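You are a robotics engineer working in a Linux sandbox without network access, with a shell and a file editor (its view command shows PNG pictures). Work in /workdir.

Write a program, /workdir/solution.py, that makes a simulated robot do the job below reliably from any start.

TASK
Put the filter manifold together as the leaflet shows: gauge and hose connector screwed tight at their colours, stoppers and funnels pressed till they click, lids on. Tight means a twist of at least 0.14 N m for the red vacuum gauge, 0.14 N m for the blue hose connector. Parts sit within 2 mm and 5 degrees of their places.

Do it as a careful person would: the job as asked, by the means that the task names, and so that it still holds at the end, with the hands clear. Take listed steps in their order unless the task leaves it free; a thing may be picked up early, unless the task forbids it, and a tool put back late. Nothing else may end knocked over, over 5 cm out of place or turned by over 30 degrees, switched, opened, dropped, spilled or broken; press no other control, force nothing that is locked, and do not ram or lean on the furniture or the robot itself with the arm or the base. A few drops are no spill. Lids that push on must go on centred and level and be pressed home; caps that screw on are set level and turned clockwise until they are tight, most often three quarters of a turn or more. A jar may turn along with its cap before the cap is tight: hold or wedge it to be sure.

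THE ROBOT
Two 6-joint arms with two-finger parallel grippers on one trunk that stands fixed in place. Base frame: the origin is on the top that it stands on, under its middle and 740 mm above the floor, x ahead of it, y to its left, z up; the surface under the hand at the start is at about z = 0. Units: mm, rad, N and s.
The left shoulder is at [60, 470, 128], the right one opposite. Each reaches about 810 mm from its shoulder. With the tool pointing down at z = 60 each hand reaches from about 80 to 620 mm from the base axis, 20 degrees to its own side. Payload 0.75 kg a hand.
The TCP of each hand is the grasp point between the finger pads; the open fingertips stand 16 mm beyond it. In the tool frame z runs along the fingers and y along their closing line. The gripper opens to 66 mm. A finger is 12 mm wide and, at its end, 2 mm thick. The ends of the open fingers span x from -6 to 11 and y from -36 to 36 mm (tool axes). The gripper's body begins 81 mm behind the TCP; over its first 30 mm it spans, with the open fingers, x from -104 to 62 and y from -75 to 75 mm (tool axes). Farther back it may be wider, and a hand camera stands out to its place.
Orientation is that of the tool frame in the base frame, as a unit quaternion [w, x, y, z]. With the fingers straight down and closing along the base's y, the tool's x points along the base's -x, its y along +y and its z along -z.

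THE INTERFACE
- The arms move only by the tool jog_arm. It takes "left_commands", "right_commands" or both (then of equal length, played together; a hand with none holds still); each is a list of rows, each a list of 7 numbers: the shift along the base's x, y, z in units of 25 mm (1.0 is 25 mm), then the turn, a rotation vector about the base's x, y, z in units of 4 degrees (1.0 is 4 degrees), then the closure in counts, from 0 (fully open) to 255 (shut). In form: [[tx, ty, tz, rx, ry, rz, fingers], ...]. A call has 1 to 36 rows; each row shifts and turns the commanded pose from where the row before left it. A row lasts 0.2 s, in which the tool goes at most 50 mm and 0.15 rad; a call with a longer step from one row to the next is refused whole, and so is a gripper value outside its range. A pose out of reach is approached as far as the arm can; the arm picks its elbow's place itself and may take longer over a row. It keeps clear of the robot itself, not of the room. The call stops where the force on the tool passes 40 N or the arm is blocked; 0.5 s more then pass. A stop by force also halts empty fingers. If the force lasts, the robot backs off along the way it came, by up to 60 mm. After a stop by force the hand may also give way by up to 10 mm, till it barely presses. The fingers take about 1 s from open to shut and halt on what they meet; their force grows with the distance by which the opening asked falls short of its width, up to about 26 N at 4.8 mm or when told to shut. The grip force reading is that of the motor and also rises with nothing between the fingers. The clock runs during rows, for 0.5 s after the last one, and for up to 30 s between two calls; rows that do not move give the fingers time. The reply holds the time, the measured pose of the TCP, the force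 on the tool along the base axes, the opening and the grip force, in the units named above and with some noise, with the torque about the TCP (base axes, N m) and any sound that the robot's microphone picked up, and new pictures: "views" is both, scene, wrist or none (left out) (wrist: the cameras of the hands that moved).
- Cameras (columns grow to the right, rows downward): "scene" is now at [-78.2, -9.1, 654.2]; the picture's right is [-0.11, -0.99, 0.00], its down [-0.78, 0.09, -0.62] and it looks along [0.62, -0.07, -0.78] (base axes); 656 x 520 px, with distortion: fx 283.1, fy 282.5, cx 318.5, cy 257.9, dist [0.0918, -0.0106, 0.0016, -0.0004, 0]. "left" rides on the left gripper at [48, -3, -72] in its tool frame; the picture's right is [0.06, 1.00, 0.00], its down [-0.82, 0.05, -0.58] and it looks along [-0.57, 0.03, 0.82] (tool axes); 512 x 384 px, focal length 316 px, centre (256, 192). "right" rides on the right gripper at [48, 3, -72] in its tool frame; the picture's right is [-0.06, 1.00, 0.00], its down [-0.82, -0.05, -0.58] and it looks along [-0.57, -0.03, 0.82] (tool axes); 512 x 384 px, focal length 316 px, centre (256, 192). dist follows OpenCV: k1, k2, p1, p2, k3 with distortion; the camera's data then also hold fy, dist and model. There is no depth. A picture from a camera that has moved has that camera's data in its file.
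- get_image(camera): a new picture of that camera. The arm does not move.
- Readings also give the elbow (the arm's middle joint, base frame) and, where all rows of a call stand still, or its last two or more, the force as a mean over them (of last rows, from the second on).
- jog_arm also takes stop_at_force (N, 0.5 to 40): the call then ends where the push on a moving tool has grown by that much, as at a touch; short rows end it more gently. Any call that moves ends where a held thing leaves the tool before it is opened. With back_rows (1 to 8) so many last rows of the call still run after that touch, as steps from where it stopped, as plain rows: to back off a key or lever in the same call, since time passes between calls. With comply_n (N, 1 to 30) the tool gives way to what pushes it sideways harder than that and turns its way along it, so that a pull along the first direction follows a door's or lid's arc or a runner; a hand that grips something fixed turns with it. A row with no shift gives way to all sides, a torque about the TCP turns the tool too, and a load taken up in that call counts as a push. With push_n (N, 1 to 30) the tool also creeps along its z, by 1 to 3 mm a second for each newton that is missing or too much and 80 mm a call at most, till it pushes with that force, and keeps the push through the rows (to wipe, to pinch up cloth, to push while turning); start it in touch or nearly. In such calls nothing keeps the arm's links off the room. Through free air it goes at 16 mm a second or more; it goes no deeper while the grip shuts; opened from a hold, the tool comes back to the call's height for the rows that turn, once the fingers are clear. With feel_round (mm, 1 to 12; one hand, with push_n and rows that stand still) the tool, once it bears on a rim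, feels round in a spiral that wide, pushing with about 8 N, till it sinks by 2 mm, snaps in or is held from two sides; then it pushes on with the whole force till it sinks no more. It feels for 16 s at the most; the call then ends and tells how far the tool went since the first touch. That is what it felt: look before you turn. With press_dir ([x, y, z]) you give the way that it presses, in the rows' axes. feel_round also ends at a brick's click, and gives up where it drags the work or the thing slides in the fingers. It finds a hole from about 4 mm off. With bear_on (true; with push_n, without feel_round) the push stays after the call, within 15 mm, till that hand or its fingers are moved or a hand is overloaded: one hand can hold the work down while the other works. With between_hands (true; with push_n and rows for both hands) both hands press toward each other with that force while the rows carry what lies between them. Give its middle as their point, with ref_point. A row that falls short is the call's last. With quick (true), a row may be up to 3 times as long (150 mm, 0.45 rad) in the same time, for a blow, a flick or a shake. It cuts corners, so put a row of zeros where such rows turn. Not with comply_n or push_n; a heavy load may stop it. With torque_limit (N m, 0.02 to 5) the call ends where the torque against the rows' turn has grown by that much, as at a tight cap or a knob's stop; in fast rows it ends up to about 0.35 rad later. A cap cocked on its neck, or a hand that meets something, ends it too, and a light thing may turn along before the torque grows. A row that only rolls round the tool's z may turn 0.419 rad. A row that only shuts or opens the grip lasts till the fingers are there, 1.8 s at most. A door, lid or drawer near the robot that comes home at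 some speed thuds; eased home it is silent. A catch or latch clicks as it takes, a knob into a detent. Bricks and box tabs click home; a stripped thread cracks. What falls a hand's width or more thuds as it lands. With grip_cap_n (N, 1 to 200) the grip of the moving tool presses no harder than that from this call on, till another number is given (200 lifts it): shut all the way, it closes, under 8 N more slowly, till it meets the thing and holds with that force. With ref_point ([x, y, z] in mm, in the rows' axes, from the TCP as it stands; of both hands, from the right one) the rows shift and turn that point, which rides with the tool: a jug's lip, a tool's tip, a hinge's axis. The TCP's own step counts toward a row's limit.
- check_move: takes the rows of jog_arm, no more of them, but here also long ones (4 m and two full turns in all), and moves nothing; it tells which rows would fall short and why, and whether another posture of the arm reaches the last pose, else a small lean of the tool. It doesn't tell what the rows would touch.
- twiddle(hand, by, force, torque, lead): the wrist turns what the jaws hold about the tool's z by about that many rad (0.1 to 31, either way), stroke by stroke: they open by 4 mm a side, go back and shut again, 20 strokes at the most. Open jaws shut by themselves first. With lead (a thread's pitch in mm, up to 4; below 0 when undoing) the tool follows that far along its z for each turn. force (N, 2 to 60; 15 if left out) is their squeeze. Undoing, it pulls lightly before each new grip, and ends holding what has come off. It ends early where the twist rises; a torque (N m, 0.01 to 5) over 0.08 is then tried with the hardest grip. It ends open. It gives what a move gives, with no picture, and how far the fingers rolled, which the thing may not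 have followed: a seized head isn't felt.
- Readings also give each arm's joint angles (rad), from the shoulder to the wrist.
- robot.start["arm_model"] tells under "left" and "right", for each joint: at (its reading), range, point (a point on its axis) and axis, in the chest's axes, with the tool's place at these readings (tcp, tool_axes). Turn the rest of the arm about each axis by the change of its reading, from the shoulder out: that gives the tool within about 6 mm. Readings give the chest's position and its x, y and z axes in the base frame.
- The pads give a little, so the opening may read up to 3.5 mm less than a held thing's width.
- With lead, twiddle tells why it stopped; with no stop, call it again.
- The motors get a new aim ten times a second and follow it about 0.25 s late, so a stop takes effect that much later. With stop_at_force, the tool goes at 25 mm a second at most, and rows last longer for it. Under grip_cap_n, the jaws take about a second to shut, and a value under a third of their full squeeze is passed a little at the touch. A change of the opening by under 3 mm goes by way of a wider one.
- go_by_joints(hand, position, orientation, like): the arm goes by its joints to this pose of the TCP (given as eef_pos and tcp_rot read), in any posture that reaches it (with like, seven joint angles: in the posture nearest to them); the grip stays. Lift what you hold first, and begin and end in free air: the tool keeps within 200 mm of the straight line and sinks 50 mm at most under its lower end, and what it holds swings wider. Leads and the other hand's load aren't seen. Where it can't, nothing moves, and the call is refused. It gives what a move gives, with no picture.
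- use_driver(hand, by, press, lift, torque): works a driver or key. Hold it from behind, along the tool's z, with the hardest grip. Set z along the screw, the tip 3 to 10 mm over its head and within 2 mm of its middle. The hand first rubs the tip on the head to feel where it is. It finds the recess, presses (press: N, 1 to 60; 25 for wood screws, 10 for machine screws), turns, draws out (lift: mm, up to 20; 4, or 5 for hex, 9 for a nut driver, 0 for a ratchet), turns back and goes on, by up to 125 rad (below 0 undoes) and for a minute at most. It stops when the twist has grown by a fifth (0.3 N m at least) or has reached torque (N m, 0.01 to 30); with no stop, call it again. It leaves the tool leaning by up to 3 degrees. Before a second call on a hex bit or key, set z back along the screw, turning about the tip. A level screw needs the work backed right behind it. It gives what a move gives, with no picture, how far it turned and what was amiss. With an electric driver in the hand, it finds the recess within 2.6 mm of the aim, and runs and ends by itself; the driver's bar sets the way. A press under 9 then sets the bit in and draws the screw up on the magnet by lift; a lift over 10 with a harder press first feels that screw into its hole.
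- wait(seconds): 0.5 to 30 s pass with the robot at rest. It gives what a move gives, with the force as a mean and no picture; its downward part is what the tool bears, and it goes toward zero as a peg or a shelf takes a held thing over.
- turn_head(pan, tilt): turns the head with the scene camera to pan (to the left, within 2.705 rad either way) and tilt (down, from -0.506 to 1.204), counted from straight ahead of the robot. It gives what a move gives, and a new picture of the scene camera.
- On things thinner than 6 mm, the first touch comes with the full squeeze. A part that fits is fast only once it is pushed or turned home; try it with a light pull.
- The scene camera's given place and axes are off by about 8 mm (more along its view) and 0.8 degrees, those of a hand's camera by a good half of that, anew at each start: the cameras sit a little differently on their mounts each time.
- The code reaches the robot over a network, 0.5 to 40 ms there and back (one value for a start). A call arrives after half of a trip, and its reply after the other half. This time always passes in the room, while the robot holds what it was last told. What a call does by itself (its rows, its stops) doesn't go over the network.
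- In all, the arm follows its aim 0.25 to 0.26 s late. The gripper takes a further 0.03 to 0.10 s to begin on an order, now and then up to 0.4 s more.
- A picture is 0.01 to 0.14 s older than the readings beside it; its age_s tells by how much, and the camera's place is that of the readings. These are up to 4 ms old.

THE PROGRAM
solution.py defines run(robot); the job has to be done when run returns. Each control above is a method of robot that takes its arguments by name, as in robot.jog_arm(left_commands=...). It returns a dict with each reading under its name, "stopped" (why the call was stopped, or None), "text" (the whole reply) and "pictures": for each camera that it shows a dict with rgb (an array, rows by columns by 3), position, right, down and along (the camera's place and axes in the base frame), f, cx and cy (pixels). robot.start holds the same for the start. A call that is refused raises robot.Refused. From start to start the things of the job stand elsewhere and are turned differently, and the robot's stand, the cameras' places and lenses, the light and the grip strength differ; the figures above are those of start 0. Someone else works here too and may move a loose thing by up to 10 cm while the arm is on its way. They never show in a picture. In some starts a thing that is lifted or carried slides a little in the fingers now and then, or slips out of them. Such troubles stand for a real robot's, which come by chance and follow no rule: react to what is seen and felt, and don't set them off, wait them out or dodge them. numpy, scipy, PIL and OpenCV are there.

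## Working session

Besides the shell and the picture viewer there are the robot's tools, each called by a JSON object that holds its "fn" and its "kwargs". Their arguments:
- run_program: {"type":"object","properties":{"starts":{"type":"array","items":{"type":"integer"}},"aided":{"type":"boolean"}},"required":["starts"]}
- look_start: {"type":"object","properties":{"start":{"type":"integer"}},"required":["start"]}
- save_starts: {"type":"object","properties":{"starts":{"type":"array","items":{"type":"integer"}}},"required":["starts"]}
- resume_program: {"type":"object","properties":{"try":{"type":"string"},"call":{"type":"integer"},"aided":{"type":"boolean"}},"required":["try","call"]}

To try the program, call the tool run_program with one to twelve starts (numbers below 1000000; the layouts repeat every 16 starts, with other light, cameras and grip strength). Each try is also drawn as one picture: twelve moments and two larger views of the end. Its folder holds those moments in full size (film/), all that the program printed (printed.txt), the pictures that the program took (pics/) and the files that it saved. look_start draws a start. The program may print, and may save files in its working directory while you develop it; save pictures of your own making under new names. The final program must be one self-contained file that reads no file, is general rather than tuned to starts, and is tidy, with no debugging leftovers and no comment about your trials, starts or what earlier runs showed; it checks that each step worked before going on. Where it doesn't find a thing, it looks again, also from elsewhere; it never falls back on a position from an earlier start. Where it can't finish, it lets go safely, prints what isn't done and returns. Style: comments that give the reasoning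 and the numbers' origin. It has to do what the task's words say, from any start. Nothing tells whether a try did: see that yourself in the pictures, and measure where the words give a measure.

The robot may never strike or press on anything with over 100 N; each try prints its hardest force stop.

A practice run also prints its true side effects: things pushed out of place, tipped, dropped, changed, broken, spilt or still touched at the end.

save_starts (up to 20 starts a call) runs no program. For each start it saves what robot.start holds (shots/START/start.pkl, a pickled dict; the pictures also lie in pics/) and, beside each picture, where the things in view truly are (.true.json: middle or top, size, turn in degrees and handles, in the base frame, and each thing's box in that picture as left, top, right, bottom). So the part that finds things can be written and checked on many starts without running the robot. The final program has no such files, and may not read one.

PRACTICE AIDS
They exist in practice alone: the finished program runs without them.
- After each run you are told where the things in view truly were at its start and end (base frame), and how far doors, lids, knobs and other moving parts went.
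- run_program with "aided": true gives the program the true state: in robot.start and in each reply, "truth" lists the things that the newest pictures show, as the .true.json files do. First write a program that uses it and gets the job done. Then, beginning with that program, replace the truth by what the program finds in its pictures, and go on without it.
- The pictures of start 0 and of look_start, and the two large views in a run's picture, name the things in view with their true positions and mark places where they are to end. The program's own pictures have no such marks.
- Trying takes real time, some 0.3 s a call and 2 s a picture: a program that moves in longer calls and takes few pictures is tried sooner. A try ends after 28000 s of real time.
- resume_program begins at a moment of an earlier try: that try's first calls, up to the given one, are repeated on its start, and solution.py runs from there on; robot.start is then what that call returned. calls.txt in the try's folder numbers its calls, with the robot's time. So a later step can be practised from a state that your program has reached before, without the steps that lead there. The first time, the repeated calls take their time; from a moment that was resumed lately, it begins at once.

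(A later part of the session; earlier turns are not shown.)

```bash
cd /workdir; cat dev/src/30_vision.py dev/src/35_finding.py
```

```text
# ---------------------------------------------------------------- fitting outlines to pictures

Fit = namedtuple("Fit", "pose cov quality count")


def camera_pose(picture):
    u, _, v = np.linalg.svd(np.array([picture["right"], picture["down"], picture["along"]], float).T)
    return pose(picture["position"], u @ v)


class View:
    """A picture, the pose it was taken from, and the places in it that something else hides."""

    def __init__(self, picture, T):
        self.pose, self.dist = T, picture.get("dist")
        self.f = np.array([picture["f"], picture.get("fy", picture["f"])])
        self.centre = np.array([picture["cx"], picture["cy"]]) - 0.5     # counted from a pixel's middle
        self.image = cv2.GaussianBlur(picture["rgb"].astype(np.float32), (0, 0), 0.6)
        self.size = np.array(self.image.shape[1::-1])
        self.hidden = np.zeros(self.image.shape[:2], bool)
        self.screens = []                          # solids in the base frame that may stand in the way
        self.field = None

    def project(self, P):
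        X = (P - self.pose[:3, 3]) @ self.pose[:3, :3]
        u = (X[..., :2] / np.maximum(X[..., 2:], 1)).clip(-8, 8)
        if self.dist is not None:
            k1, k2, p1, p2, k3 = self.dist
            x, y = u[..., 0], u[..., 1]
            r2 = np.minimum(x * x + y * y, 3)                # the lens model holds inside the picture only
            k = 1 + r2 * (k1 + r2 * (k2 + r2 * k3))
            u = np.stack([x * k + 2 * p1 * x * y + p2 * (r2 + 2 * x * x),
                          y * k + 2 * p2 * x * y + p1 * (r2 + 2 * y * y)], -1)
        return u * self.f + self.centre

    def at(self, image, uv, outside=0):
        """The image's values at these places."""
        i = uv.round().astype(int)
        inside = ((i > 2) & (i < self.size - 3)).all(-1)
        values = image[i[..., 1] * inside, i[..., 0] * inside]
        values[~inside] = outside
        return values

    def shadow(self, model, margin=0):
        """Where the model covers the picture, widened by a margin in pixels."""
        mask = np.zeros(self.hidden.shape, np.uint8)
        for solid, T in model:
            for hull in solid.hulls:
                cv2.fillConvexPoly(mask, cv2.convexHull(self.project(apply(T, hull)).round().astype(np.int32)), 1)
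        return cv2.dilate(mask, np.ones((2 * margin + 1,) * 2, np.uint8)) > 0

    def outline(self, model, T, hidden):
        """Points on the model's visible edges, about 5 px apart: place and tangent in the model, and weight."""
        eye = apply(inv(T), self.pose[:3, 3])
        rows = []
        for solid, S in model:
            local = apply(inv(S), eye)
            e = solid.edges(local, 5 * norm(local - solid.points.mean(0)) / self.f[0])
            rows.append(np.c_[apply(S, e[:, :3]), e[:, 3:6] @ S[:3, :3].T, e[:, 6:9] @ S[:3, :3].T, e[:, 9]])
        e = np.concatenate(rows)
        e = e[~self.at(hidden, self.project(apply(T, e[:, :3])), True)]
        for solid, S in model + moved(self.screens, inv(T)):
            e = e[~solid.hides(apply(inv(S), eye), apply(inv(S), e[:, :3] + 0.15 * e[:, 6:9]))]
        return e[:, :3], e[:, 3:6], e[:, 9]

    def linearise(self, points, tangents, T):
        """The points' places in the picture, the edges' normals, and how the places follow a small motion."""
        P = apply(T, points)
        uv = self.project(P)
        J = np.stack([self.project(P + 0.1 * axis) - uv for axis in np.eye(3)], -1) / 0.1
        t = unit(np.einsum("nij,nj->ni", J, tangents @ T[:3, :3].T))
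        return uv, t[:, ::-1] * [1, -1], np.concatenate([J, cross((P - T[:3, 3])[:, None], J)], -1)

    def nearest_edges(self, uv, n, reach):
        """Looks along each normal for an edge: its distance in pixels, and its strength from 0 to 1."""
        s = np.arange(-reach - 1, reach + 1.01, 0.5)
        line = uv[:, None] + s[:, None] * n[:, None]
        colours = sum(cv2.remap(self.image, (line + k * (n[:, None, ::-1] * [1, -1])).astype(np.float32), None,
                                cv2.INTER_LINEAR, borderMode=cv2.BORDER_REPLICATE) for k in (-1, 0, 1))
        g = norm(colours[:, 2:] - colours[:, :-2], axis=2) / (3 * np.sqrt(3))       # grey levels per pixel
        peak = (g[:, 1:-1] > g[:, :-2]) & (g[:, 1:-1] >= g[:, 2:])
        score = peak * np.minimum(g[:, 1:-1], 25) * np.exp(-(s[2:-2] / reach) ** 2)
        i, j = np.arange(len(g)), score.argmax(1) + 1
        a, b, c = g[i, j - 1], g[i, j], g[i, j + 1]
        found = score.max(1) > 0
        return found * (s[j + 1] + 0.25 * (a - c) / np.minimum(a - 2 * b + c, -1e-6)), found * np.minimum(b / 6, 1)

    def agreement(self, uv, n, weights, reach):
        """For each shift of up to `reach` pixels: how well the picture's edges run along the outline."""
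        if self.field is None:
            soft = cv2.GaussianBlur(self.image, (0, 0), 1.0)
            gx, gy = cv2.Sobel(soft, -1, 1, 0) / 8, cv2.Sobel(soft, -1, 0, 1) / 8
            xx, xy, yy = (gx * gx).mean(2), (gx * gy).mean(2), (gy * gy).mean(2)
            gain = np.minimum(np.sqrt(xx + yy) / 6, 1) / (xx + yy + 1e-6) * ~self.hidden
            # Twice the edge's direction, so that it doesn't matter which side is the brighter one.
            self.field = [np.pad(part * gain, 120) for part in (xx - yy, 2 * xy)]
        total = np.zeros((2 * reach + 1,) * 2, np.float32)
        places = uv.round().astype(int).clip(-30, self.size + 29) + 120
        for (x, y), a, b in zip(places.tolist(), (weights * (n[:, 0] ** 2 - n[:, 1] ** 2)).tolist(),
                                (weights * 2 * n[:, 0] * n[:, 1]).tolist()):
            window = np.s_[y - reach:y + reach + 1, x - reach:x + reach + 1]
            total += a * self.field[0][window] + b * self.field[1][window]
        return total / weights.sum()

    def likeliest(self, model, poses, reach, count):
        """The few of these poses whose outlines suit the picture best when shifted by up to `reach` mm."""
        scored = []
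        for T in poses:
            points, tangents, weights = self.outline(model, T, self.hidden)
            if len(points) >= 12:
                uv, n, J = self.linearise(points, tangents, T)
                drift = J.mean(0)[:, :2]           # the thing slides on the table
                pixels = int(min(reach * norm(drift, 2), 60))
                score = self.agreement(uv, n, weights, pixels)
                shift = np.array(np.unravel_index(score.argmax(), score.shape))[::-1] - pixels
                scored.append((score.max(), shifted(T, np.r_[np.linalg.lstsq(drift, shift, rcond=None)[0], 0])))
        return [T for _, T in sorted(scored, key=lambda s: -s[0])[:count]]

    def fit(self, model, T0, cov, hidden=None):
        """The model's pose that suits the picture best, given that it is near T0 with this covariance."""
        hidden = self.hidden if hidden is None else hidden
        points, tangents, weights = self.outline(model, T0, hidden)
        best, best_score = Fit(T0, cov, 0.0, 0), -np.inf
        if len(points) < 12:
            return best
        prior = np.linalg.inv(cov)
        uv, n, J = self.linearise(points, tangents, T0)
        # The doubt splits into a shift of the whole outline, which is searched through, and a change
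        # of its form, which is sampled.
        drift = J.mean(0)
        drift_cov = drift @ cov @ drift.T + np.eye(2)
        gain = cov @ drift.T @ np.linalg.inv(drift_cov)
        form_cov = cov - gain @ drift @ cov
        across = np.einsum("ni,nij->nj", n, J)
        blur = np.sqrt(np.einsum("ni,ij,nj->n", across, form_cov, across).mean())
        reach = int(min(3 * np.sqrt(drift_cov.diagonal().max()) + 1, 90))
        shifts = np.stack(np.meshgrid(*[np.arange(-reach, reach + 1)] * 2), -1)
        penalty = 0.006 * np.einsum("abi,ij,abj->ab", shifts, np.linalg.inv(drift_cov), shifts)
        draws = np.random.default_rng(0).multivariate_normal(np.zeros(6), form_cov, int(min(1 + 2 * blur ** 2, 40)))
        draws[0] = 0
        some, starts = np.s_[::1 + len(points) // 160], []
        for d in draws:
            for _ in range(1 + (reach > 25)):      # a long shift changes the form too, so it is searched again
                uv, n, _ = self.linearise(points[some], tangents[some], nudge(T0, d))
                score = self.agreement(uv, n, weights[some], reach) - penalty
                d = d + gain @ shifts.reshape(-1, 2)[score.argmax()]
            starts.append((score.max(), d))
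        for _, d in sorted(starts, key=lambda s: -s[0])[:4]:
            fit = self.refine(model, nudge(T0, d), T0, prior, hidden, blur)
            d = gap(fit.pose, T0)
            score = fit.quality - 0.004 * d @ prior @ d
            if score > best_score:
                best, best_score = fit, score
        return best

    def refine(self, model, T, T0, prior, hidden, blur):
        reaches = [6, 4] * int(blur > 2.5) + [4, 3, 3, 2, 2, 2]
        for k, reach in enumerate(reaches):
            if k in (0, len(reaches) - 3):
                points, tangents, weights = self.outline(model, T, hidden)
                if len(points) < 12:
                    return Fit(T0, np.linalg.inv(prior), 0.0, 0)
            uv, n, J = self.linearise(points, tangents, T)
            across = np.einsum("ni,nij->nj", n, J)
            offset, strength = self.nearest_edges(uv, n, reach)
            # An edge is good to 0.35 px, but neighbours err alike: at most 60 count as independent.
            w = weights * strength / (1 + (offset / (0.4 * reach)) ** 2) * min(1, 60 / len(uv)) / 0.35 ** 2
            cov = np.linalg.inv(across.T * w @ across + prior)
            T = nudge(T, cov @ (across.T @ (w * offset) - prior @ gap(T, T0)))
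        return Fit(T, cov, float(np.average(strength * np.exp(-(offset / 0.8) ** 2), weights=weights)), len(uv))


# ---------------------------------------------------------------- finding things by colour

CELL = 3.0                                        # the table's top within the arms' reach, as a grid
TABLE = np.stack(np.meshgrid(np.arange(-30, 750, CELL), np.arange(-690, 690, CELL), 0.0, indexing="ij"), -1)[:, :, 0]


def ramp(x, low, high):
    return np.clip((x - low) / (high - low), 0, 1)


def tints(view):
    """For each colour that things are told by: how well each pixel suits it, from 0 to 1.

    Light and cameras differ, so colours are taken as ratios to the wooden table, which is the warmer
    half of the light pixels on its top. Against it stoppers are 1.1 bluer in ln(red / blue), funnels
    0.5 warmer, and white parts 0.28 brighter in ln(blue).
    """
    logs = np.log(view.image + 5)
    top = view.at(logs, view.project(TABLE[35:190:3, 80:-80:3].reshape(-1, 3)))
    warm = top[:, 0] - top[:, 2]
    light = (top[:, 1] > 4.2) & (abs(warm) < 0.4)
    wood = np.median(top[light & (warm >= np.median(warm[light]))], 0) if light.sum() > 20 else np.log([169, 160, 143])
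    r, g, b = (logs - wood).transpose(2, 0, 1)
    lit = ramp(g, -2.2, -1.8)                      # black has no colour
    return dict(blue=ramp(b - r, 0.6, 0.85) * lit, red=ramp(r - g, 0.3, 0.5) * lit,
                amber=ramp(r - b, 0.15, 0.3) * ramp(g - b, 0.08, 0.2) * lit,
                white=ramp(b, 0.05, 0.18) * ramp(b - r, 0.45, 0.3), dark=ramp(g, -0.6, -1.1),
                wood=ramp(abs(r - b), 0.14, 0.08) * ramp(g, -0.45, -0.3))


def from_above(view, image, height):
    """An image as seen from straight above, for things at this height."""
    return view.at(image, view.project(TABLE + height * UP)).astype(np.float32)


def disc_mean(image, radius):
    size = 2 * int(round(radius / CELL)) + 1
    disc = cv2.getStructuringElement(cv2.MORPH_ELLIPSE, (size, size)).astype(np.float32)
    return cv2.filter2D(image, -1, disc / disc.sum())


def peaks(score, radius, least):
    """Scores and grid places of the local maxima, best first."""
    size = 2 * int(radius / CELL) + 1
    score = cv2.GaussianBlur(score, (0, 0), 1.0)
    found = np.argwhere((score == cv2.dilate(score, np.ones((size, size), np.uint8))) & (score > least))
    return sorted(((float(score[i, j]), (i, j)) for i, j in found), reverse=True)


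def spots(view, tint, height, radius):
    """Round patches of a tint with little of it around them: their scores and places."""
    image = from_above(view, tint, height)
    score = (disc_mean(image, radius) - disc_mean(image, 2 * radius)) * 4 / 3       # the disc less the ring
    return [(s, TABLE[cell] + height * UP) for s, cell in peaks(score, 20, 0.12)]


def find_manifold(view):
    """Five dark things in a row, the feet and the cups' holes, give guesses; the outline decides."""
    dark = tints(view)["dark"]
    low, high = from_above(view, dark, 15), from_above(view, dark, 70)
    foot, beside, hole = disc_mean(low, 3), disc_mean(low, 9), disc_mean(high, 9) - disc_mean(high, 27)
    turns, scores = rad(np.arange(0, 180, 4)), []
    for turn in turns:
        def there(image, x, y):
            return np.roll(image, -(rot(0, 0, turn)[:2, :2] @ (x, y) / CELL).round().astype(int), (0, 1))
        feet = [np.mean([there(foot, s * 156, y) - there(beside, s * 190, y) for y in (-45, -25, 25, 45)], 0)
                for s in (-1, 1)]
        holes = [there(hole, x, 0) for x in CUP_X]
        scores.append(sum(feet) + np.minimum(*feet) + sum(holes) + np.min(holes, 0))
    guesses = [pose(TABLE[cell], rot(0, 0, turns[np.argmax([s[cell] for s in scores])]))
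               for _, cell in peaks(np.max(scores, 0), 20, 0.3)[:5]]
    fits = [view.fit(MANIFOLD, T, doubt((8, 8, 8), (0.015, 0.015, 0.05))) for T in guesses]
    return max(fits, key=lambda fit: fit.quality, default=None)


def find_board(view):
    """The board with the leaflet, which leans on the wall behind the table and faces the robot."""
    poses = [pose((x, y, 0), rot(0, 0, turn)) for x in range(400, 701, 50) for y in range(-300, 301, 50)
             for turn in (-0.08, 0, 0.08)]
    fits = [view.fit(BOARD, T, doubt((12, 12, 6), (0.015, 0.03, 0.04))) for T in view.likeliest(BOARD, poses, 28, 4)]
    return max(fits, key=lambda fit: fit.quality, default=None)
```

```bash
cd /workdir; cat dev/src/40_arm.py
```

```text
# ---------------------------------------------------------------- the arms

# Link lengths, from robot.start["arm_model"]. The upper arm stands BEND off its joint's zero.
UPPER_ARM, BEND, FOREARM, HAND = 305.94, 0.1974, 300.0, 199.7
OPEN = 66.0
# Joint ranges with some room to spare. The wrist stays bent one way, clear of where its two rolls line up.
LOWEST = np.array([-2.9, -1.7, 0.15, -2.6, 0.3, -2.9])
HIGHEST = np.array([2.9, 1.15, 3.0, 2.6, 2.12, 2.9])
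# Friction keeps a joint behind its command by about this, rising and falling; refined as the arm moves.
TRAIL = np.array([[2.5, 10, 3, 3, 2, 3], [-2.5, -10, -11, -2, -4, -3]]) * 1e-3
# Sag and friction of the shoulder grow with the weight's lever, here in lengths of the upper arm.
SAG = np.outer((-0.014, -0.030), (0, 1, 0, 0, 0, 0))
# The joints' stiffness in N mm per rad, from the lag and the force when the fingers press on the table.
STIFFNESS = np.array([60, 240, 230, 20, 85, 10]) * 1e3
# In a fine move these errors count alike: sideways, height, tilt, and roll, which round parts hardly mind.
CARE = np.array([0.2, 0.2, 1.5, 0.01, 0.01, 0.06])
PADS = (TIP_X, 0, 10)                             # where the fingers hold things, in the tool frame


class Jolt(Exception):
    """A move did not run to its end."""


class Arm:
    """One arm: its true pose as far as it is known, and moves that allow for the joints' friction."""

    def __init__(self, robot, side):
        self.robot, self.side = robot, side
        self.sign = 1 if side == "left" else -1
        self.mirror = np.diag([1.0, -self.sign, 1, 1])       # the left arm mirrors the right one
        self.shoulder = np.array([60.0, 470 * self.sign, 128])
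        # What the calibration finds: the joints' zero errors, the stand's pose, the camera's pose on the hand.
        self.offsets, self.stand = np.zeros(6), pose(self.shoulder)
        self.sounds = []
        self.read(robot.start)
        self.mount = inv(self.read_pose) @ camera_pose(robot.start["pictures"][side])
        self.aim, self.heading, self.trail = self.q.copy(), np.zeros(6), TRAIL.copy()
        self.closure = 0

    def read(self, reply):
        self.reply = reply
        self.q = np.delete(reply[self.side + "_joint angles"], 2)        # the third reading is no joint
        self.read_pose = pose(reply[self.side + "_eef_pos"], from_quaternion(reply[self.side + "_tcp_rot"]))
        self.width = reply[self.side + "_width"]
        self.sounds += str(reply.get("heard", "")).replace(",", " ").split()
        self.force = np.array(reply.get(self.side + "_mean force", reply[self.side + "_ft_force"]))

    def chain(self, q, stand):
        """The tool's pose, the joints' axes and a point on each axis."""
        waist = rot(0, 0, q[0])
        elbow = waist @ [np.sin(q[1] + BEND), 0, np.cos(q[1] + BEND)] * UPPER_ARM
        fore = waist @ rot(0, q[1] + q[2], 0)
        wrist = elbow + fore[:, 2] * FOREARM
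        rolled = fore @ rot(0, 0, q[3])
        R = rolled @ rot(0, q[4], 0) @ rot(0, 0, q[5])
        axes = np.array([UP, waist[:, 1], waist[:, 1], fore[:, 2], rolled[:, 1], R[:, 2]])
        frame = stand @ self.mirror
        return (frame @ pose(wrist + R[:, 2] * HAND, R) @ self.mirror, -self.sign * axes @ frame[:3, :3].T,
                apply(frame, [0 * UP, 0 * UP, elbow, wrist, wrist, wrist]))

    def nominal(self, q):
        return self.chain(q, pose(self.shoulder))[0]

    def true(self, q):
        return self.chain(q + self.offsets, self.stand)

    def tool(self):
        """The tool's true pose. The pose reading is finer than the joint readings, so it is the one corrected."""
        return self.true(self.q)[0] @ inv(self.nominal(self.q)) @ self.read_pose

    def jacobian(self, q, point):
        _, axes, points = self.true(q)
        return np.c_[cross(axes, point - points), axes].T

    def solve(self, T):
        """The joint readings at which the tool truly has this pose, or None."""
        T = self.mirror @ inv(self.stand) @ T @ self.mirror
        wrist = T[:3, 3] - T[:3, 2] * HAND
        d = norm(wrist)
        if not 170 < d < UPPER_ARM + FOREARM - 6:
            return None
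        slope = np.arctan2(norm(wrist[:2]), wrist[2])
        upper = slope - np.arccos((UPPER_ARM ** 2 + d * d - FOREARM ** 2) / (2 * UPPER_ARM * d)) - BEND
        fore = slope + np.arccos((FOREARM ** 2 + d * d - UPPER_ARM ** 2) / (2 * FOREARM * d))
        waist = np.arctan2(wrist[1], wrist[0])
        W = rot(0, -fore, 0) @ rot(0, 0, -waist) @ T[:3, :3]
        q = np.array([waist, upper, fore - upper, np.arctan2(W[1, 2], W[0, 2]), np.arccos(W[2, 2].clip(-1, 1)),
                      np.arctan2(W[2, 1], -W[2, 0])]) - self.offsets
        return q if (q > LOWEST).all() and (q < HIGHEST).all() else None

    def line(self, A, B):
        """Joint readings along the straight way from pose A to pose B, or None."""
        d = gap(B, A)
        count = int(max(norm(d[:3]) / 20, norm(d[3:]) / 0.1)) + 1
        qs = [self.solve(nudge(A, d * (k + 1) / count)) for k in range(count)]
        if all(q is not None for q in qs) and abs(np.diff(qs, axis=0)).max(initial=0) < 0.5:
            return qs

    def send(self, aims, speed=40.0, rest=0, **options):
        """Commands these joint values in turn, at up to `speed` mm a row, and rests for some rows."""
        rows = []
        for aim in aims:
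            for count in itertools.count(1):
                poses = [self.nominal(q) for q in np.linspace(self.aim, aim, count + 1)]
                steps = [gap(B, A) for A, B in zip(poses, poses[1:])]
                if all(norm(d[:3]) <= speed and norm(d[3:]) <= 0.14 for d in steps):
                    break
            rows += [[*map(float, np.r_[d[:3] / 25, d[3:] / rad(4)]), self.closure] for d in steps]
            self.aim = np.array(aim)
        rows += [[0] * 6 + [self.closure]] * rest
        while rows:
            extra = options if len(rows) <= 36 else {}
            self.read(self.robot.jog_arm(**{self.side + "_commands": rows[:36]}, **extra))
            rows = rows[36:]
            if self.reply["stopped"] or "out of reach" in self.reply["text"]:
                self.aim, self.heading = self.q.copy(), np.zeros(6)      # the robot now commands what it measures
                raise Jolt(self.reply["stopped"] or "out of reach")

    def trails(self, q):
        return self.trail + SAG * (np.sin([q[1] + BEND, q[1] + q[2], q[1] + q[2] + q[4]]) @ (1, 0.55, 0.2))

    def move(self, qs, **options):
        """Goes through these joint readings. A joint that turns round or goes far is led by its trail."""
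        lead, last, turned, aims = self.aim - self.q, self.q, self.q, []
        for q in qs:
            way = np.sign(q - last) * (abs(q - last) > 5e-4)             # less is within the readings' step
            reverses = (way != 0) & (way != self.heading)
            turned, self.heading = np.where(reverses, last, turned), np.where(reverses, way, self.heading)
            lead = np.where(reverses | (abs(q - turned) > 0.03), np.where(self.heading > 0, *self.trails(q)), lead)
            last = np.where(way != 0, q, last)
            aims.append(last + lead)
        self.send(aims, **options)
        for row, expected, way in zip(self.trail, self.trails(self.q), (1, -1)):
            ran = (self.heading == way) & ((self.q - turned) * way > 0.02)
            row += 0.25 * ran * (self.aim - self.q - expected).clip(-0.01, 0.01)

    def glide(self, T, **options):
        qs = self.line(self.tool(), T)
        if qs is None:
            raise Jolt("no straight way")
        self.move(qs, **options)

    def miss(self, T, point):
        """What a point of the tool lacks of pose T, and how it follows the joints."""
        tool = self.tool()
        return gap(T @ pose(point), tool @ pose(point)), self.jacobian(self.q, apply(tool, point))

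    def creep(self, T, point=PADS, **options):
        """A fine move toward pose T, in which one point of the tool matters most.

        The shoulder sticks over 15 mm at the tool when it turns round, and the elbow over 5 mm. So
        they rather stand still, and the wrist takes up the error with a slight tilt.
        """
        miss, J = self.miss(T, point)
        miss, J = miss / CARE, J / CARE[:, None]
        steps = [np.linalg.lstsq(J * (1, a, b, 1, 1, 1), miss, rcond=None)[0] for a in (1, 0) for b in (1, 0)]
        step = min(steps, key=lambda d: norm(J @ d - miss) ** 2 + (d * self.heading < -5e-4) @ (0, 3, 2, 0, 0, 0))
        self.move([self.q + step], **{"speed": 8, "rest": 1, **options})

    def lean(self, T, force, point=PADS, **options):
        """Presses straight down by so much harder, and steers sideways toward pose T so as not to bend the work.

        A command that merely lies deeper would push sideways as well, since the joints give unequally.
        """
        miss, J = self.miss(T, point)
        steer = np.linalg.solve(J, miss * (0.6, 0.6, 0, 0.4, 0.4, 0))
        self.send([self.aim + steer - force * J[2] / STIFFNESS], **{"speed": 5, "rest": 2, **options})

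    def slacken(self, **options):
        """Commands the middle of each joint's play, so that the hand neither drifts nor pushes."""
        self.heading = np.zeros(6)
        self.send([self.q + self.trails(self.q).mean(0)], **{"speed": 5, "rest": 1, **options})

    def anchor(self):
        """Rows only shift the command; this sets it outright, so that it is known. For free air."""
        aim = self.q + self.trails(self.q).mean(0)
        T = self.nominal(aim)
        self.read(self.robot.go_by_joints(hand=self.side, position=T[:3, 3].tolist(), orientation=to_quaternion(T[:3, :3]),
                                          like=np.insert(self.q, 2, 0).tolist()))
        self.aim, self.heading = aim, np.zeros(6)

    def grip(self, opening, **options):
        self.closure = int(round(255 * (1 - np.clip(opening, 0, OPEN) / OPEN)))
        self.send([], rest=3, **options)

    def view(self):
        """What the hand's camera shows now, with the fingers blanked out."""
        if self.side not in (self.reply.get("pictures") or {}):
            self.read(self.robot.get_image(camera=self.side))
        tool = self.tool()
        view = View(self.reply["pictures"][self.side], tool @ self.mount)
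        view.hidden = view.shadow(moved(fingers(self.width), tool), 5)
        return view


# ---------------------------------------------------------------- calibration

class Calibration:
    """A Kalman filter over the errors of both arms and the head camera, and over the manifold's pose.

    Each arm has 18 numbers: joint zeros, camera mount and stand. Then come six for the head camera
    and six for the manifold, which serves as the calibration target.
    """
    FIRST = dict(left=0, right=18)
    HEAD, PLACE = np.s_[36:42], np.s_[42:48]
    FLAT = np.array([1, 1, 0.02, 0.02, 0.02, 1])                 # the manifold stands flat on the table

    def __init__(self, arms):
        self.arms, self.head, self.manifold = arms, pose(), None
        arm = [.025, .01, .01, .05, .025, .04] + [5, 5, 6] + [.01] * 3 + [1, 1, 2.5, .006, .006, .001]
        self.cov = np.diag(np.array(arm * 2 + [8, 8, 12] + [.014] * 3 + [1] * 6) ** 2)

    def put_manifold(self, T, shift, turn):
        self.manifold = T
        self.cov[self.PLACE], self.cov[:, self.PLACE] = 0, 0
        self.cov[self.PLACE, self.PLACE] = doubt(shift * self.FLAT[:3], turn * self.FLAT[3:])

    def effect(self, view, point, arm=None, rides=False):
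        """How each error seems to move a thing at `point`, which stands still or rides with the hand."""
        J = np.zeros((6, 48))
        camera = -lever(point - view.pose[:3, 3])
        if arm is None:
            J[:, self.HEAD] = camera @ np.kron(np.eye(2), (view.pose @ inv(self.head))[:3, :3])
            return J
        i = self.FIRST[arm.side]
        J[:, i + 6:i + 12] = camera @ np.kron(np.eye(2), arm.tool()[:3, :3])
        if not rides:
            J[:, i:i + 6], J[:, i + 12:i + 18] = -arm.jacobian(arm.q, point), -lever(point - arm.shoulder)
        return J

    def measure(self, view, model, T, J, noise, least, hidden=None):
        """Fits a model that is expected at T and, if the fit is good, learns from where it shows."""
        cov = J @ self.cov @ J.T
        cov = cov + np.diag(cov.diagonal()) * 0.05 ** 2 + noise      # J itself is off by some 5 %
        fit = view.fit(model, T, cov, hidden)
        if fit.quality < least:
            return None
        gain = self.cov @ J.T @ np.linalg.inv(cov)
        d = gain @ gap(fit.pose, T)
        self.cov = self.cov - gain @ (cov - fit.cov) @ gain.T
        for arm in self.arms:
            joints, mount, stand = d[self.FIRST[arm.side]:][:18].reshape(3, 6)
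            arm.offsets, arm.mount, arm.stand = arm.offsets + joints, nudge(arm.mount, mount), nudge(arm.stand, stand)
        self.head = nudge(self.head, d[self.HEAD])
        if self.manifold is not None:
            self.manifold = nudge(self.manifold, d[self.PLACE])
        return fit

    def see_fingers(self, arm):
        view, tool = arm.view(), arm.tool()
        bows = view.shadow(moved(fingers(arm.width)[1::2], tool), 12)        # only the wedges are exact
        return self.measure(view, fingers(arm.width)[::2], tool, self.effect(view, tool[:3, 3], arm, True),
                            doubt(0.2, 0.003), 0.85, bows)

    def see_manifold(self, view, model, arm=None, least=0.5):
        """Returns the manifold's pose as it seems from this view, which is what counts for a hand near by."""
        J = self.effect(view, self.manifold[:3, 3], arm)
        J[:, self.PLACE] = np.eye(6)
        # What no calibration explains: 0.5 mm and 0.15 degrees at the hand.
        fit = self.measure(view, model, self.manifold, J, doubt(0.5, 0.003, view.pose[:3, 3] - self.manifold[:3, 3]), least)
        return fit
```

```bash
cd /workdir; cat dev/src/50_plan.py dev/src/60_job.py
```

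```text
# ---------------------------------------------------------------- parts, room and reach

# height: where on its axis a part is gripped; depth: how far the fingertips go past that point;
# width: its diameter there; bulk: cylinders (radius, from z, to z) that hold it.
Kind = namedtuple("Kind", "height depth width bulk")
KINDS = dict(
    gauge=Kind(33, 6, 42, [(9, 0, 22), (21, 22, 42)]),
    connector=Kind(18, 5, 25.6, [(5, 0, 50), (13, 10, 25)]),
    stopper=Kind(22, 3.5, 36, [(15, 0, 15), (18, 15, 25)]),
    base=Kind(45, 6, 52, [(5, 0, 25), (18, 25, 34), (26, 34, 50.5)]),
    frit=Kind(7, 3, 44, [(22, 0, 9)]),
    funnel=Kind(66, 6, 57.6, [(30, 0, 78)]),
    lid=Kind(18.5, 5, 15.8, [(30, 0, 9.5), (8, 9, 25)]))
# Height of each part's bottom over the table when it is home.
SEAT = dict(gauge=54, connector=54, stopper=61.7, base=60.3, frit=106.5, funnel=103.5, lid=173.5)

DOWN = np.diag([-1.0, 1, -1])                     # the tool's axes with the fingers straight down
# Balls (x, y, z, radius) that hold a finger, and the hand with its camera and housing.
FINGER_BALLS = np.array([(0, 1, 15, .6), (4.6, 1, 15, .6), (9.2, 1, 15, .6), (0, 3.5, 6, 3), (9, 3.5, 6, 3),
                         (-2, 6, -4, 4.5), (9, 6, -4, 4.5), (-5, 10, -17, 7), (10, 10, -17, 7), (-11, 15, -36, 11),
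                         (13, 15, -36, 11), (-13, 17, -56, 14), (18, 17, -54, 14)])
HAND_BALLS = np.array([(x, y, -99, 20) for x in (-11, 11) for y in (-60, -30, 0, 30, 60)]
                      + [(52, 0, -82, 15), (35, 0, -85, 9), (-84, 0, -120, 33), (-50, 0, -125, 20),
                         (0, 0, -130, 34), (0, 0, -165, 40), (0, 0, -200, 45)])


class Part:
    """A loose or fitted part. Its pose is in the base frame, or in the manifold's once it is fitted."""

    def __init__(self, kind, T, cov):
        self.kind, self.pose, self.cov = kind, T, cov

    def model(self, T=None):
        return [(SHAPES[self.kind], self.pose if T is None else T)]

    def middle(self):
        return apply(self.pose, KINDS[self.kind].height * UP)

    def lean(self):
        return angle(self.pose[:3, 2], UP)


def levelled(T):
    """The same pose of a round thing, turned about its axis so that its y axis is level."""
    y = unit(cross(UP, T[:3, 2] + 1e-6))
    return pose(T[:3, 3], np.c_[cross(y, T[:3, 2]), y, T[:3, 2]])


def hand_axes(turn, tilt):
    """The tool's axes with the fingers tilted from straight down toward the compass direction `turn`."""
    return rot(0, 0, turn) @ rot(0, -tilt, 0) @ DOWN


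def hold(kind, turn, tilt):
    """The tool's pose in the frame of a part that it grips."""
    R, k = hand_axes(turn, tilt), KINDS[kind]
    return pose(k.height * UP - R @ (TIP_X, 0, TIP_Z - k.depth), R)


def backed(T, distance):
    return T @ pose(-distance * UP)


def cylinders(T, bulk):
    """Rows of (middle, axis, radius, half length)."""
    return [np.r_[apply(T, (a + b) / 2 * UP), T[:3, 2], r, (b - a) / 2] for r, a, b in bulk]


def distances(points, solids):
    """From each point to the nearest of these cylinders; below zero inside one."""
    d = points[:, None] - solids[:, :3]
    along = (d * solids[:, 3:6]).sum(2)
    out = np.sqrt(np.maximum((d * d).sum(2) - along ** 2, 0)) - solids[:, 6]
    along = abs(along) - solids[:, 7]
    return (np.hypot(out.clip(0), along.clip(0)) + np.maximum(out, along).clip(max=0)).min(1)


def clearance(arm, q, opening, solids, load=None):
    """The least distance from the hand, the forearm and the load (a part in the tool frame) to the solids."""
    T, _, joints = arm.true(q)
    finger = FINGER_BALLS + (0, opening / 2, 0, 0)
    balls = np.r_[finger, finger * (1, -1, 1, 1), HAND_BALLS]
    if load is not None:
        rim = apply(load.pose, SHAPES[load.kind].points[::3])
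        balls = np.r_[balls, np.c_[rim, np.zeros(len(rim))]]
    points = np.r_[apply(T, balls[:, :3]), np.linspace(joints[3], joints[2], 6)[1:4]]
    return (distances(points, solids) - np.r_[balls[:, 3], 35, 35, 35]).min()


def strain(q):
    """How awkward a posture is: a stretched arm sags, and a straight or far-rolled wrist has no room to correct."""
    def over(x):
        return max(x, 0) ** 2
    return (over((0.95 - q[2]) / 0.3) + over((q[2] - 2.7) / 0.2) + over((0.65 - q[4]) / 0.2) + over((q[4] - 1.9) / 0.15)
            + over((abs(q[5]) - 2.4) / 0.3) + 0.6 * q[3] ** 2 + 0.03 * q[5] ** 2)


def best_of(options, penalty):
    """Of (cost, item) pairs, the one with the least cost plus penalty. Penalties are slow, so few are reckoned."""
    best = (np.inf, None)
    for cost, item in sorted(options, key=lambda o: o[0]):
        if cost >= best[0]:
            break
        best = min(best, (cost + penalty(item), item), key=lambda o: o[0])
    return best


def crowding(room, enough=8.0, least=1.5):
    return np.inf if room < least else 6 * (max(enough - room, 0) / (enough - least)) ** 2


# ---------------------------------------------------------------- the job

class Trouble(Exception):
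    """A step did not work."""


TURNS = rad(np.arange(0, 360, 15))


class Job:
    def __init__(self, robot):
        self.robot = robot
        self.arms = [Arm(robot, side) for side in ("left", "right")]
        self.calibration = Calibration(self.arms)
        self.loose, self.fitted, self.furniture = [], {}, []
        self.load = None                          # the part in the hand, with its pose in the tool frame
        self.busy = None                          # the arm that is out of its parking place

    # ---- getting about

    def solids(self, but=None):
        rows = cylinders(pose(), [(3000, -100, 0), (60, 0, 40), (30, 0, 700)])      # table, and the head's pole
        for arm in self.arms:
            rows += cylinders(pose(arm.shoulder * (1, 1, 0)), [(105, 0, 25), (65, 0, 160)])
        M = self.calibration.manifold
        if M is not None:
            for x in CUP_X:
                rows += cylinders(M @ pose((x, 0, 0)), [(18, 30, 75)])
            along = M @ pose(R=rot(0, np.pi / 2, 0))
            rows += cylinders(shifted(along, 30 * UP), [(12.5, -150, 150)])
            rows += cylinders(shifted(along, -10 * UP), [(63, -161, -152), (63, 152, 161)])
            for x in (-PORT_X, PORT_X):
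                rows += cylinders(M @ pose((x, 0, 0)), [(11, 30, 62)])
        for part in self.loose:
            rows += cylinders(part.pose, KINDS[part.kind].bulk) * (part is not but)
        for part in self.fitted.values():
            rows += cylinders(M @ part.pose, KINDS[part.kind].bulk) * (part is not but)
        return np.array(rows + self.furniture)

    def raised(self, arm, q, height):
        """The posture q lifted to a height, and drawn in toward the shoulder as far as reach demands."""
        T = arm.true(q)[0]
        inward = unit((arm.shoulder - T[:3, 3]) * (1, 1, 0))
        for pull in (0, 20, 45, 80, 120, -30, -70):
            up = arm.solve(shifted(T, max(height - T[2, 3], 0) * UP + pull * inward))
            if up is not None and abs(up - q).max() < 1.2:
                return up
        return q

    def travel(self, arm, q, **options):
        """Goes to a posture by the lowest way that keeps clear of everything known."""
        if self.busy not in (None, arm):
            self.park(self.busy)
        self.busy = arm
        solids = self.solids()

        def room(posture):
            return clearance(arm, posture, arm.width, solids, self.load)
        # Under way the arm sags and cuts corners, hence 22 mm; at either end it may be as near as it has to.
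        ends = [(arm.true(end)[0][:3, 3], room(end) - 1) for end in (arm.q, q)]
        best = (-np.inf, None)
        for height in (0, 90, 130, 170, 210, 260, 310):
            corners = [arm.q, self.raised(arm, arm.q, height), self.raised(arm, q, height), q]
            way = [p for a, b in zip(corners, corners[1:]) if abs(b - a).max() > 1e-6
                   for p in np.linspace(a, b, int(max(abs(b - a) / (.06, .06, .09, .12, .12, .13))) + 2)[1:]] or [q]
            spare = min(room(p) - min(22, *[r + 0.3 * norm(arm.true(p)[0][:3, 3] - end) for end, r in ends])
                        for p in way)
            best = max(best, (spare, way), key=lambda b: b[0])
            if spare >= 0:
                break
        note("travel", arm.side, "height", height, "spare %.0f" % best[0])
        arm.move(best[1], **options)

    def park(self, arm):
        """Folds the arm away to its own side, out of the head camera's view and the other arm's way."""
        bearing = arm.sign * rad(35)
        T = pose(arm.shoulder + rot(0, 0, bearing) @ (290, 0, 100), hand_axes(bearing, 0))
        self.busy = None
        self.travel(arm, arm.solve(T))
        self.busy = None

    def look_from(self, arm, point, distance, turn=0.0, tilt=0.0):
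        """Moves the camera to see a point between the fingers, as near to this turn and tilt as it can."""
        bearing = np.arctan2(*(point - arm.shoulder)[1::-1])
        sight = apply(arm.mount, distance * unit(np.array([0, -0.15, 1])))
        options, solids = [], self.solids()
        for a, b in itertools.product(rad(np.arange(-120, 121, 20)), rad(np.arange(-30, 51, 10))):
            R = hand_axes(bearing + a, b)
            q = arm.solve(pose(point - R @ sight, R))
            if q is not None:
                options.append((strain(q) + ((a - turn) / 0.5) ** 2 + ((b - tilt) / 0.2) ** 2, q))
        cost, q = best_of(options, lambda q: crowding(clearance(arm, q, arm.width, solids, self.load), 30, 15))
        if q is None:
            return None
        self.travel(arm, q, rest=2, views="wrist")
        return arm.view()

    # ---- measuring

    def assembly(self, but=None):
        return MANIFOLD + [s for part in self.fitted.values() if part is not but for s in part.model()]

    def hidden(self, arm, view, point, but=None):
        """What the fingers, the load and the loose parts hide of a thing at this point."""
        eye = view.pose[:3, 3]
        front = [s for p in self.loose if p is not but and norm(p.middle() - eye) < norm(point - eye)
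                 and (p.middle() - eye) @ view.pose[:3, 2] > 50 for s in p.model()]
        if self.load is not None:
            front += self.load.model(arm.tool() @ self.load.pose)
        return view.hidden | view.shadow(front, 4)

    def see_manifold(self, arm):
        view = arm.view()
        view.hidden = self.hidden(arm, view, self.calibration.manifold[:3, 3])
        before = self.calibration.manifold
        fit = self.calibration.see_manifold(view, self.assembly(), arm)
        note("manifold", fit and "q %.2f n %d" % fit[2:], fit and gap(fit.pose, before) * DEG)
        if fit:
            # The fit was made from the camera's pose as it was known before this picture.
            return arm.tool() @ arm.mount @ inv(view.pose) @ fit.pose

    def calibrate(self, arm):
        """Pictures of the manifold from different sides show the joints' zero errors and the camera's mount."""
        fingers_seen = manifold_seen = 0
        for along, distance, turn, tilt in ((0, 300, 0, 0), (-70, 250, 70, 10), (70, 250, -70, 10), (0, 230, 0, 35),
                                            (-90, 220, -30, -15), (90, 220, 30, -15), (0, 260, 40, 25)):
            point = apply(self.calibration.manifold, (along, 0, 40))
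            if self.look_from(arm, point, distance, rad(turn), rad(tilt)):
                if fingers_seen < 2:
                    fingers_seen += bool(self.calibration.see_fingers(arm))
                manifold_seen += self.see_manifold(arm) is not None
        note("calibrated", arm.side, fingers_seen, manifold_seen, arm.offsets * 1e3)
        return fingers_seen > 0 and manifold_seen >= 4

    def see_part(self, arm, part, shift=1.0, turn=0.015):
        """Refines a loose part's pose, which may have changed by so much since it was last seen."""
        view = arm.view()
        cov = part.cov + doubt(shift, turn, part.middle() - part.pose[:3, 3])
        fit = view.fit(part.model(pose()), part.pose, cov, self.hidden(arm, view, part.middle(), part))
        note("part", part.kind, "q %.2f n %d" % fit[2:], gap(fit.pose, part.pose) * DEG, "at", fit.pose[:3, 3])
        if fit.quality > 0.45:
            part.pose, part.cov = fit.pose, fit.cov
        return fit.quality > 0.45

    def see_load(self, arm, shift=1.5, turn=0.06):
        """Measures how the part sits in the fingers. It can slide and swing along them, but hardly across."""
        view, tool, load = arm.view(), arm.tool(), self.load
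        turned = np.kron(np.eye(2), tool[:3, :3])
        cov = turned @ doubt(shift * np.array([1, .4, 1]), turn * np.array([.5, 1, .5]),
                             load.middle() - load.pose[:3, 3]) @ turned.T
        fit = view.fit(load.model(pose()), tool @ load.pose, cov)
        before = load.middle(), load.pose[:3, 2]
        if fit.quality > 0.4:
            load.pose = inv(tool) @ fit.pose
        note("load", "q %.2f n %d" % fit[2:], "mid", load.middle(), load.middle() - before[0], "axis",
             load.pose[:3, 2] * 57.3, "w", arm.width)
        return fit.quality > 0.4

    # ---- picking and placing

    def pick_options(self, arm, part, tilt):
        """The least cost of gripping a loose part with this tilt, and the tool's pose for it in the part's frame."""
        opening, solids, options = min(KINDS[part.kind].width + 14, OPEN), self.solids(part), []
        for turn in TURNS:
            T = levelled(part.pose) @ hold(part.kind, turn, tilt)
            qs = [arm.solve(P) for P in (T, backed(T, 45), shifted(T, 30 * UP))]
            if all(q is not None for q in qs) and np.ptp(qs, axis=0).max() < 0.6:
                options.append((max(map(strain, qs)), (T, qs)))
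        cost, best = best_of(options, lambda o: crowding(min(clearance(arm, q, opening, solids) for q in o[1])))
        return cost, best and inv(part.pose) @ best[0]

    def place_options(self, arm, kind, held, seat, but=None):
        """The least cost of bringing a part, held at this pose in the tool frame, down onto a seat; and the
        seat turned to suit."""
        opening, solids, options = min(KINDS[kind].width + 12, OPEN), self.solids(but), []
        for turn in TURNS:
            turned = seat @ pose(R=rot(0, 0, turn))
            T = turned @ inv(held)
            qs = [arm.solve(P) for P in (T, shifted(T, 40 * UP), backed(T, 40))]
            if all(q is not None for q in qs) and np.ptp(qs, axis=0).max() < 0.6:
                options.append((max(map(strain, qs)), (turned, qs)))
        cost, best = best_of(options, lambda o: crowding(min(clearance(arm, q, opening, solids) for q in o[1]), 6, -3))
        return cost, best and best[0]

    def close_in(self, arm, T):
        """Takes the open hand the last 18 mm along its fingers. It never backs up, which would unsettle the joints."""
        for distance in (9, 4, 0.5):
            left = (inv(arm.tool()) @ T)[2, 3]
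            if left > distance + 0.7:
                arm.creep(backed(T, distance))
        note("closed in", gap(T, arm.tool()) * DEG)

    def lower(self, arm, T, point, entry, stop, limit):
        """Lowers the hand in short steps toward pose T, with the work's lower end at `point` of the tool.

        The work must be lined up from `entry` mm above T. It ends at `stop` mm, at a click, or at a
        force reading of `limit`, and returns the height left.
        """
        heard = len(arm.sounds)
        for _ in range(40):
            miss = arm.miss(T, point)[0]
            height, force = -miss[2], arm.force[2]
            note("  lower", -miss * DEG, arm.force, arm.sounds[heard:])
            if height < stop or "snap" in arm.sounds[heard:] or force > (limit if height < 4 else min(limit, 13)):
                break
            if force > 6.5:                        # friction alone reads up to 5 N on the way down
                arm.lean(T, 3.5, point)
            else:
                wavers = norm(miss[:2]) > 1 and entry + 1.5 < height < entry + 6
                step = 0.7 if wavers else np.clip((height - entry - 3) / 2, 2.5, 7)
                arm.creep(shifted(T, max(height - step, stop - 1) * UP), point)
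        return height

    def pick(self, arm, part, tilt):
        kind = KINDS[part.kind]
        cost, grip = self.pick_options(arm, part, tilt)
        note("pick", part.kind, arm.side, "tilt %.0f cost %.1f" % (np.degrees(tilt), cost))
        arm.closure = int(255 * (1 - min(kind.width + 14, OPEN) / OPEN))
        self.travel(arm, arm.solve(backed(part.pose @ grip, 45)), rest=2, views="wrist")
        if not self.see_part(arm, part, 1.5, 0.03):
            raise Trouble("the %s is not where it was" % part.kind)
        arm.glide(backed(part.pose @ grip, 18), speed=20, rest=2, views="wrist")
        self.see_part(arm, part)
        self.close_in(arm, part.pose @ grip)
        arm.grip(0)
        arm.send([], rest=2)
        note("gripped", arm.width)
        self.loose.remove(part)
        self.load = Part(part.kind, inv(grip), None)
        arm.glide(shifted(arm.tool(), 30 * UP), speed=12, rest=2, views="wrist")
        self.see_load(arm, 2, 0.1)
```

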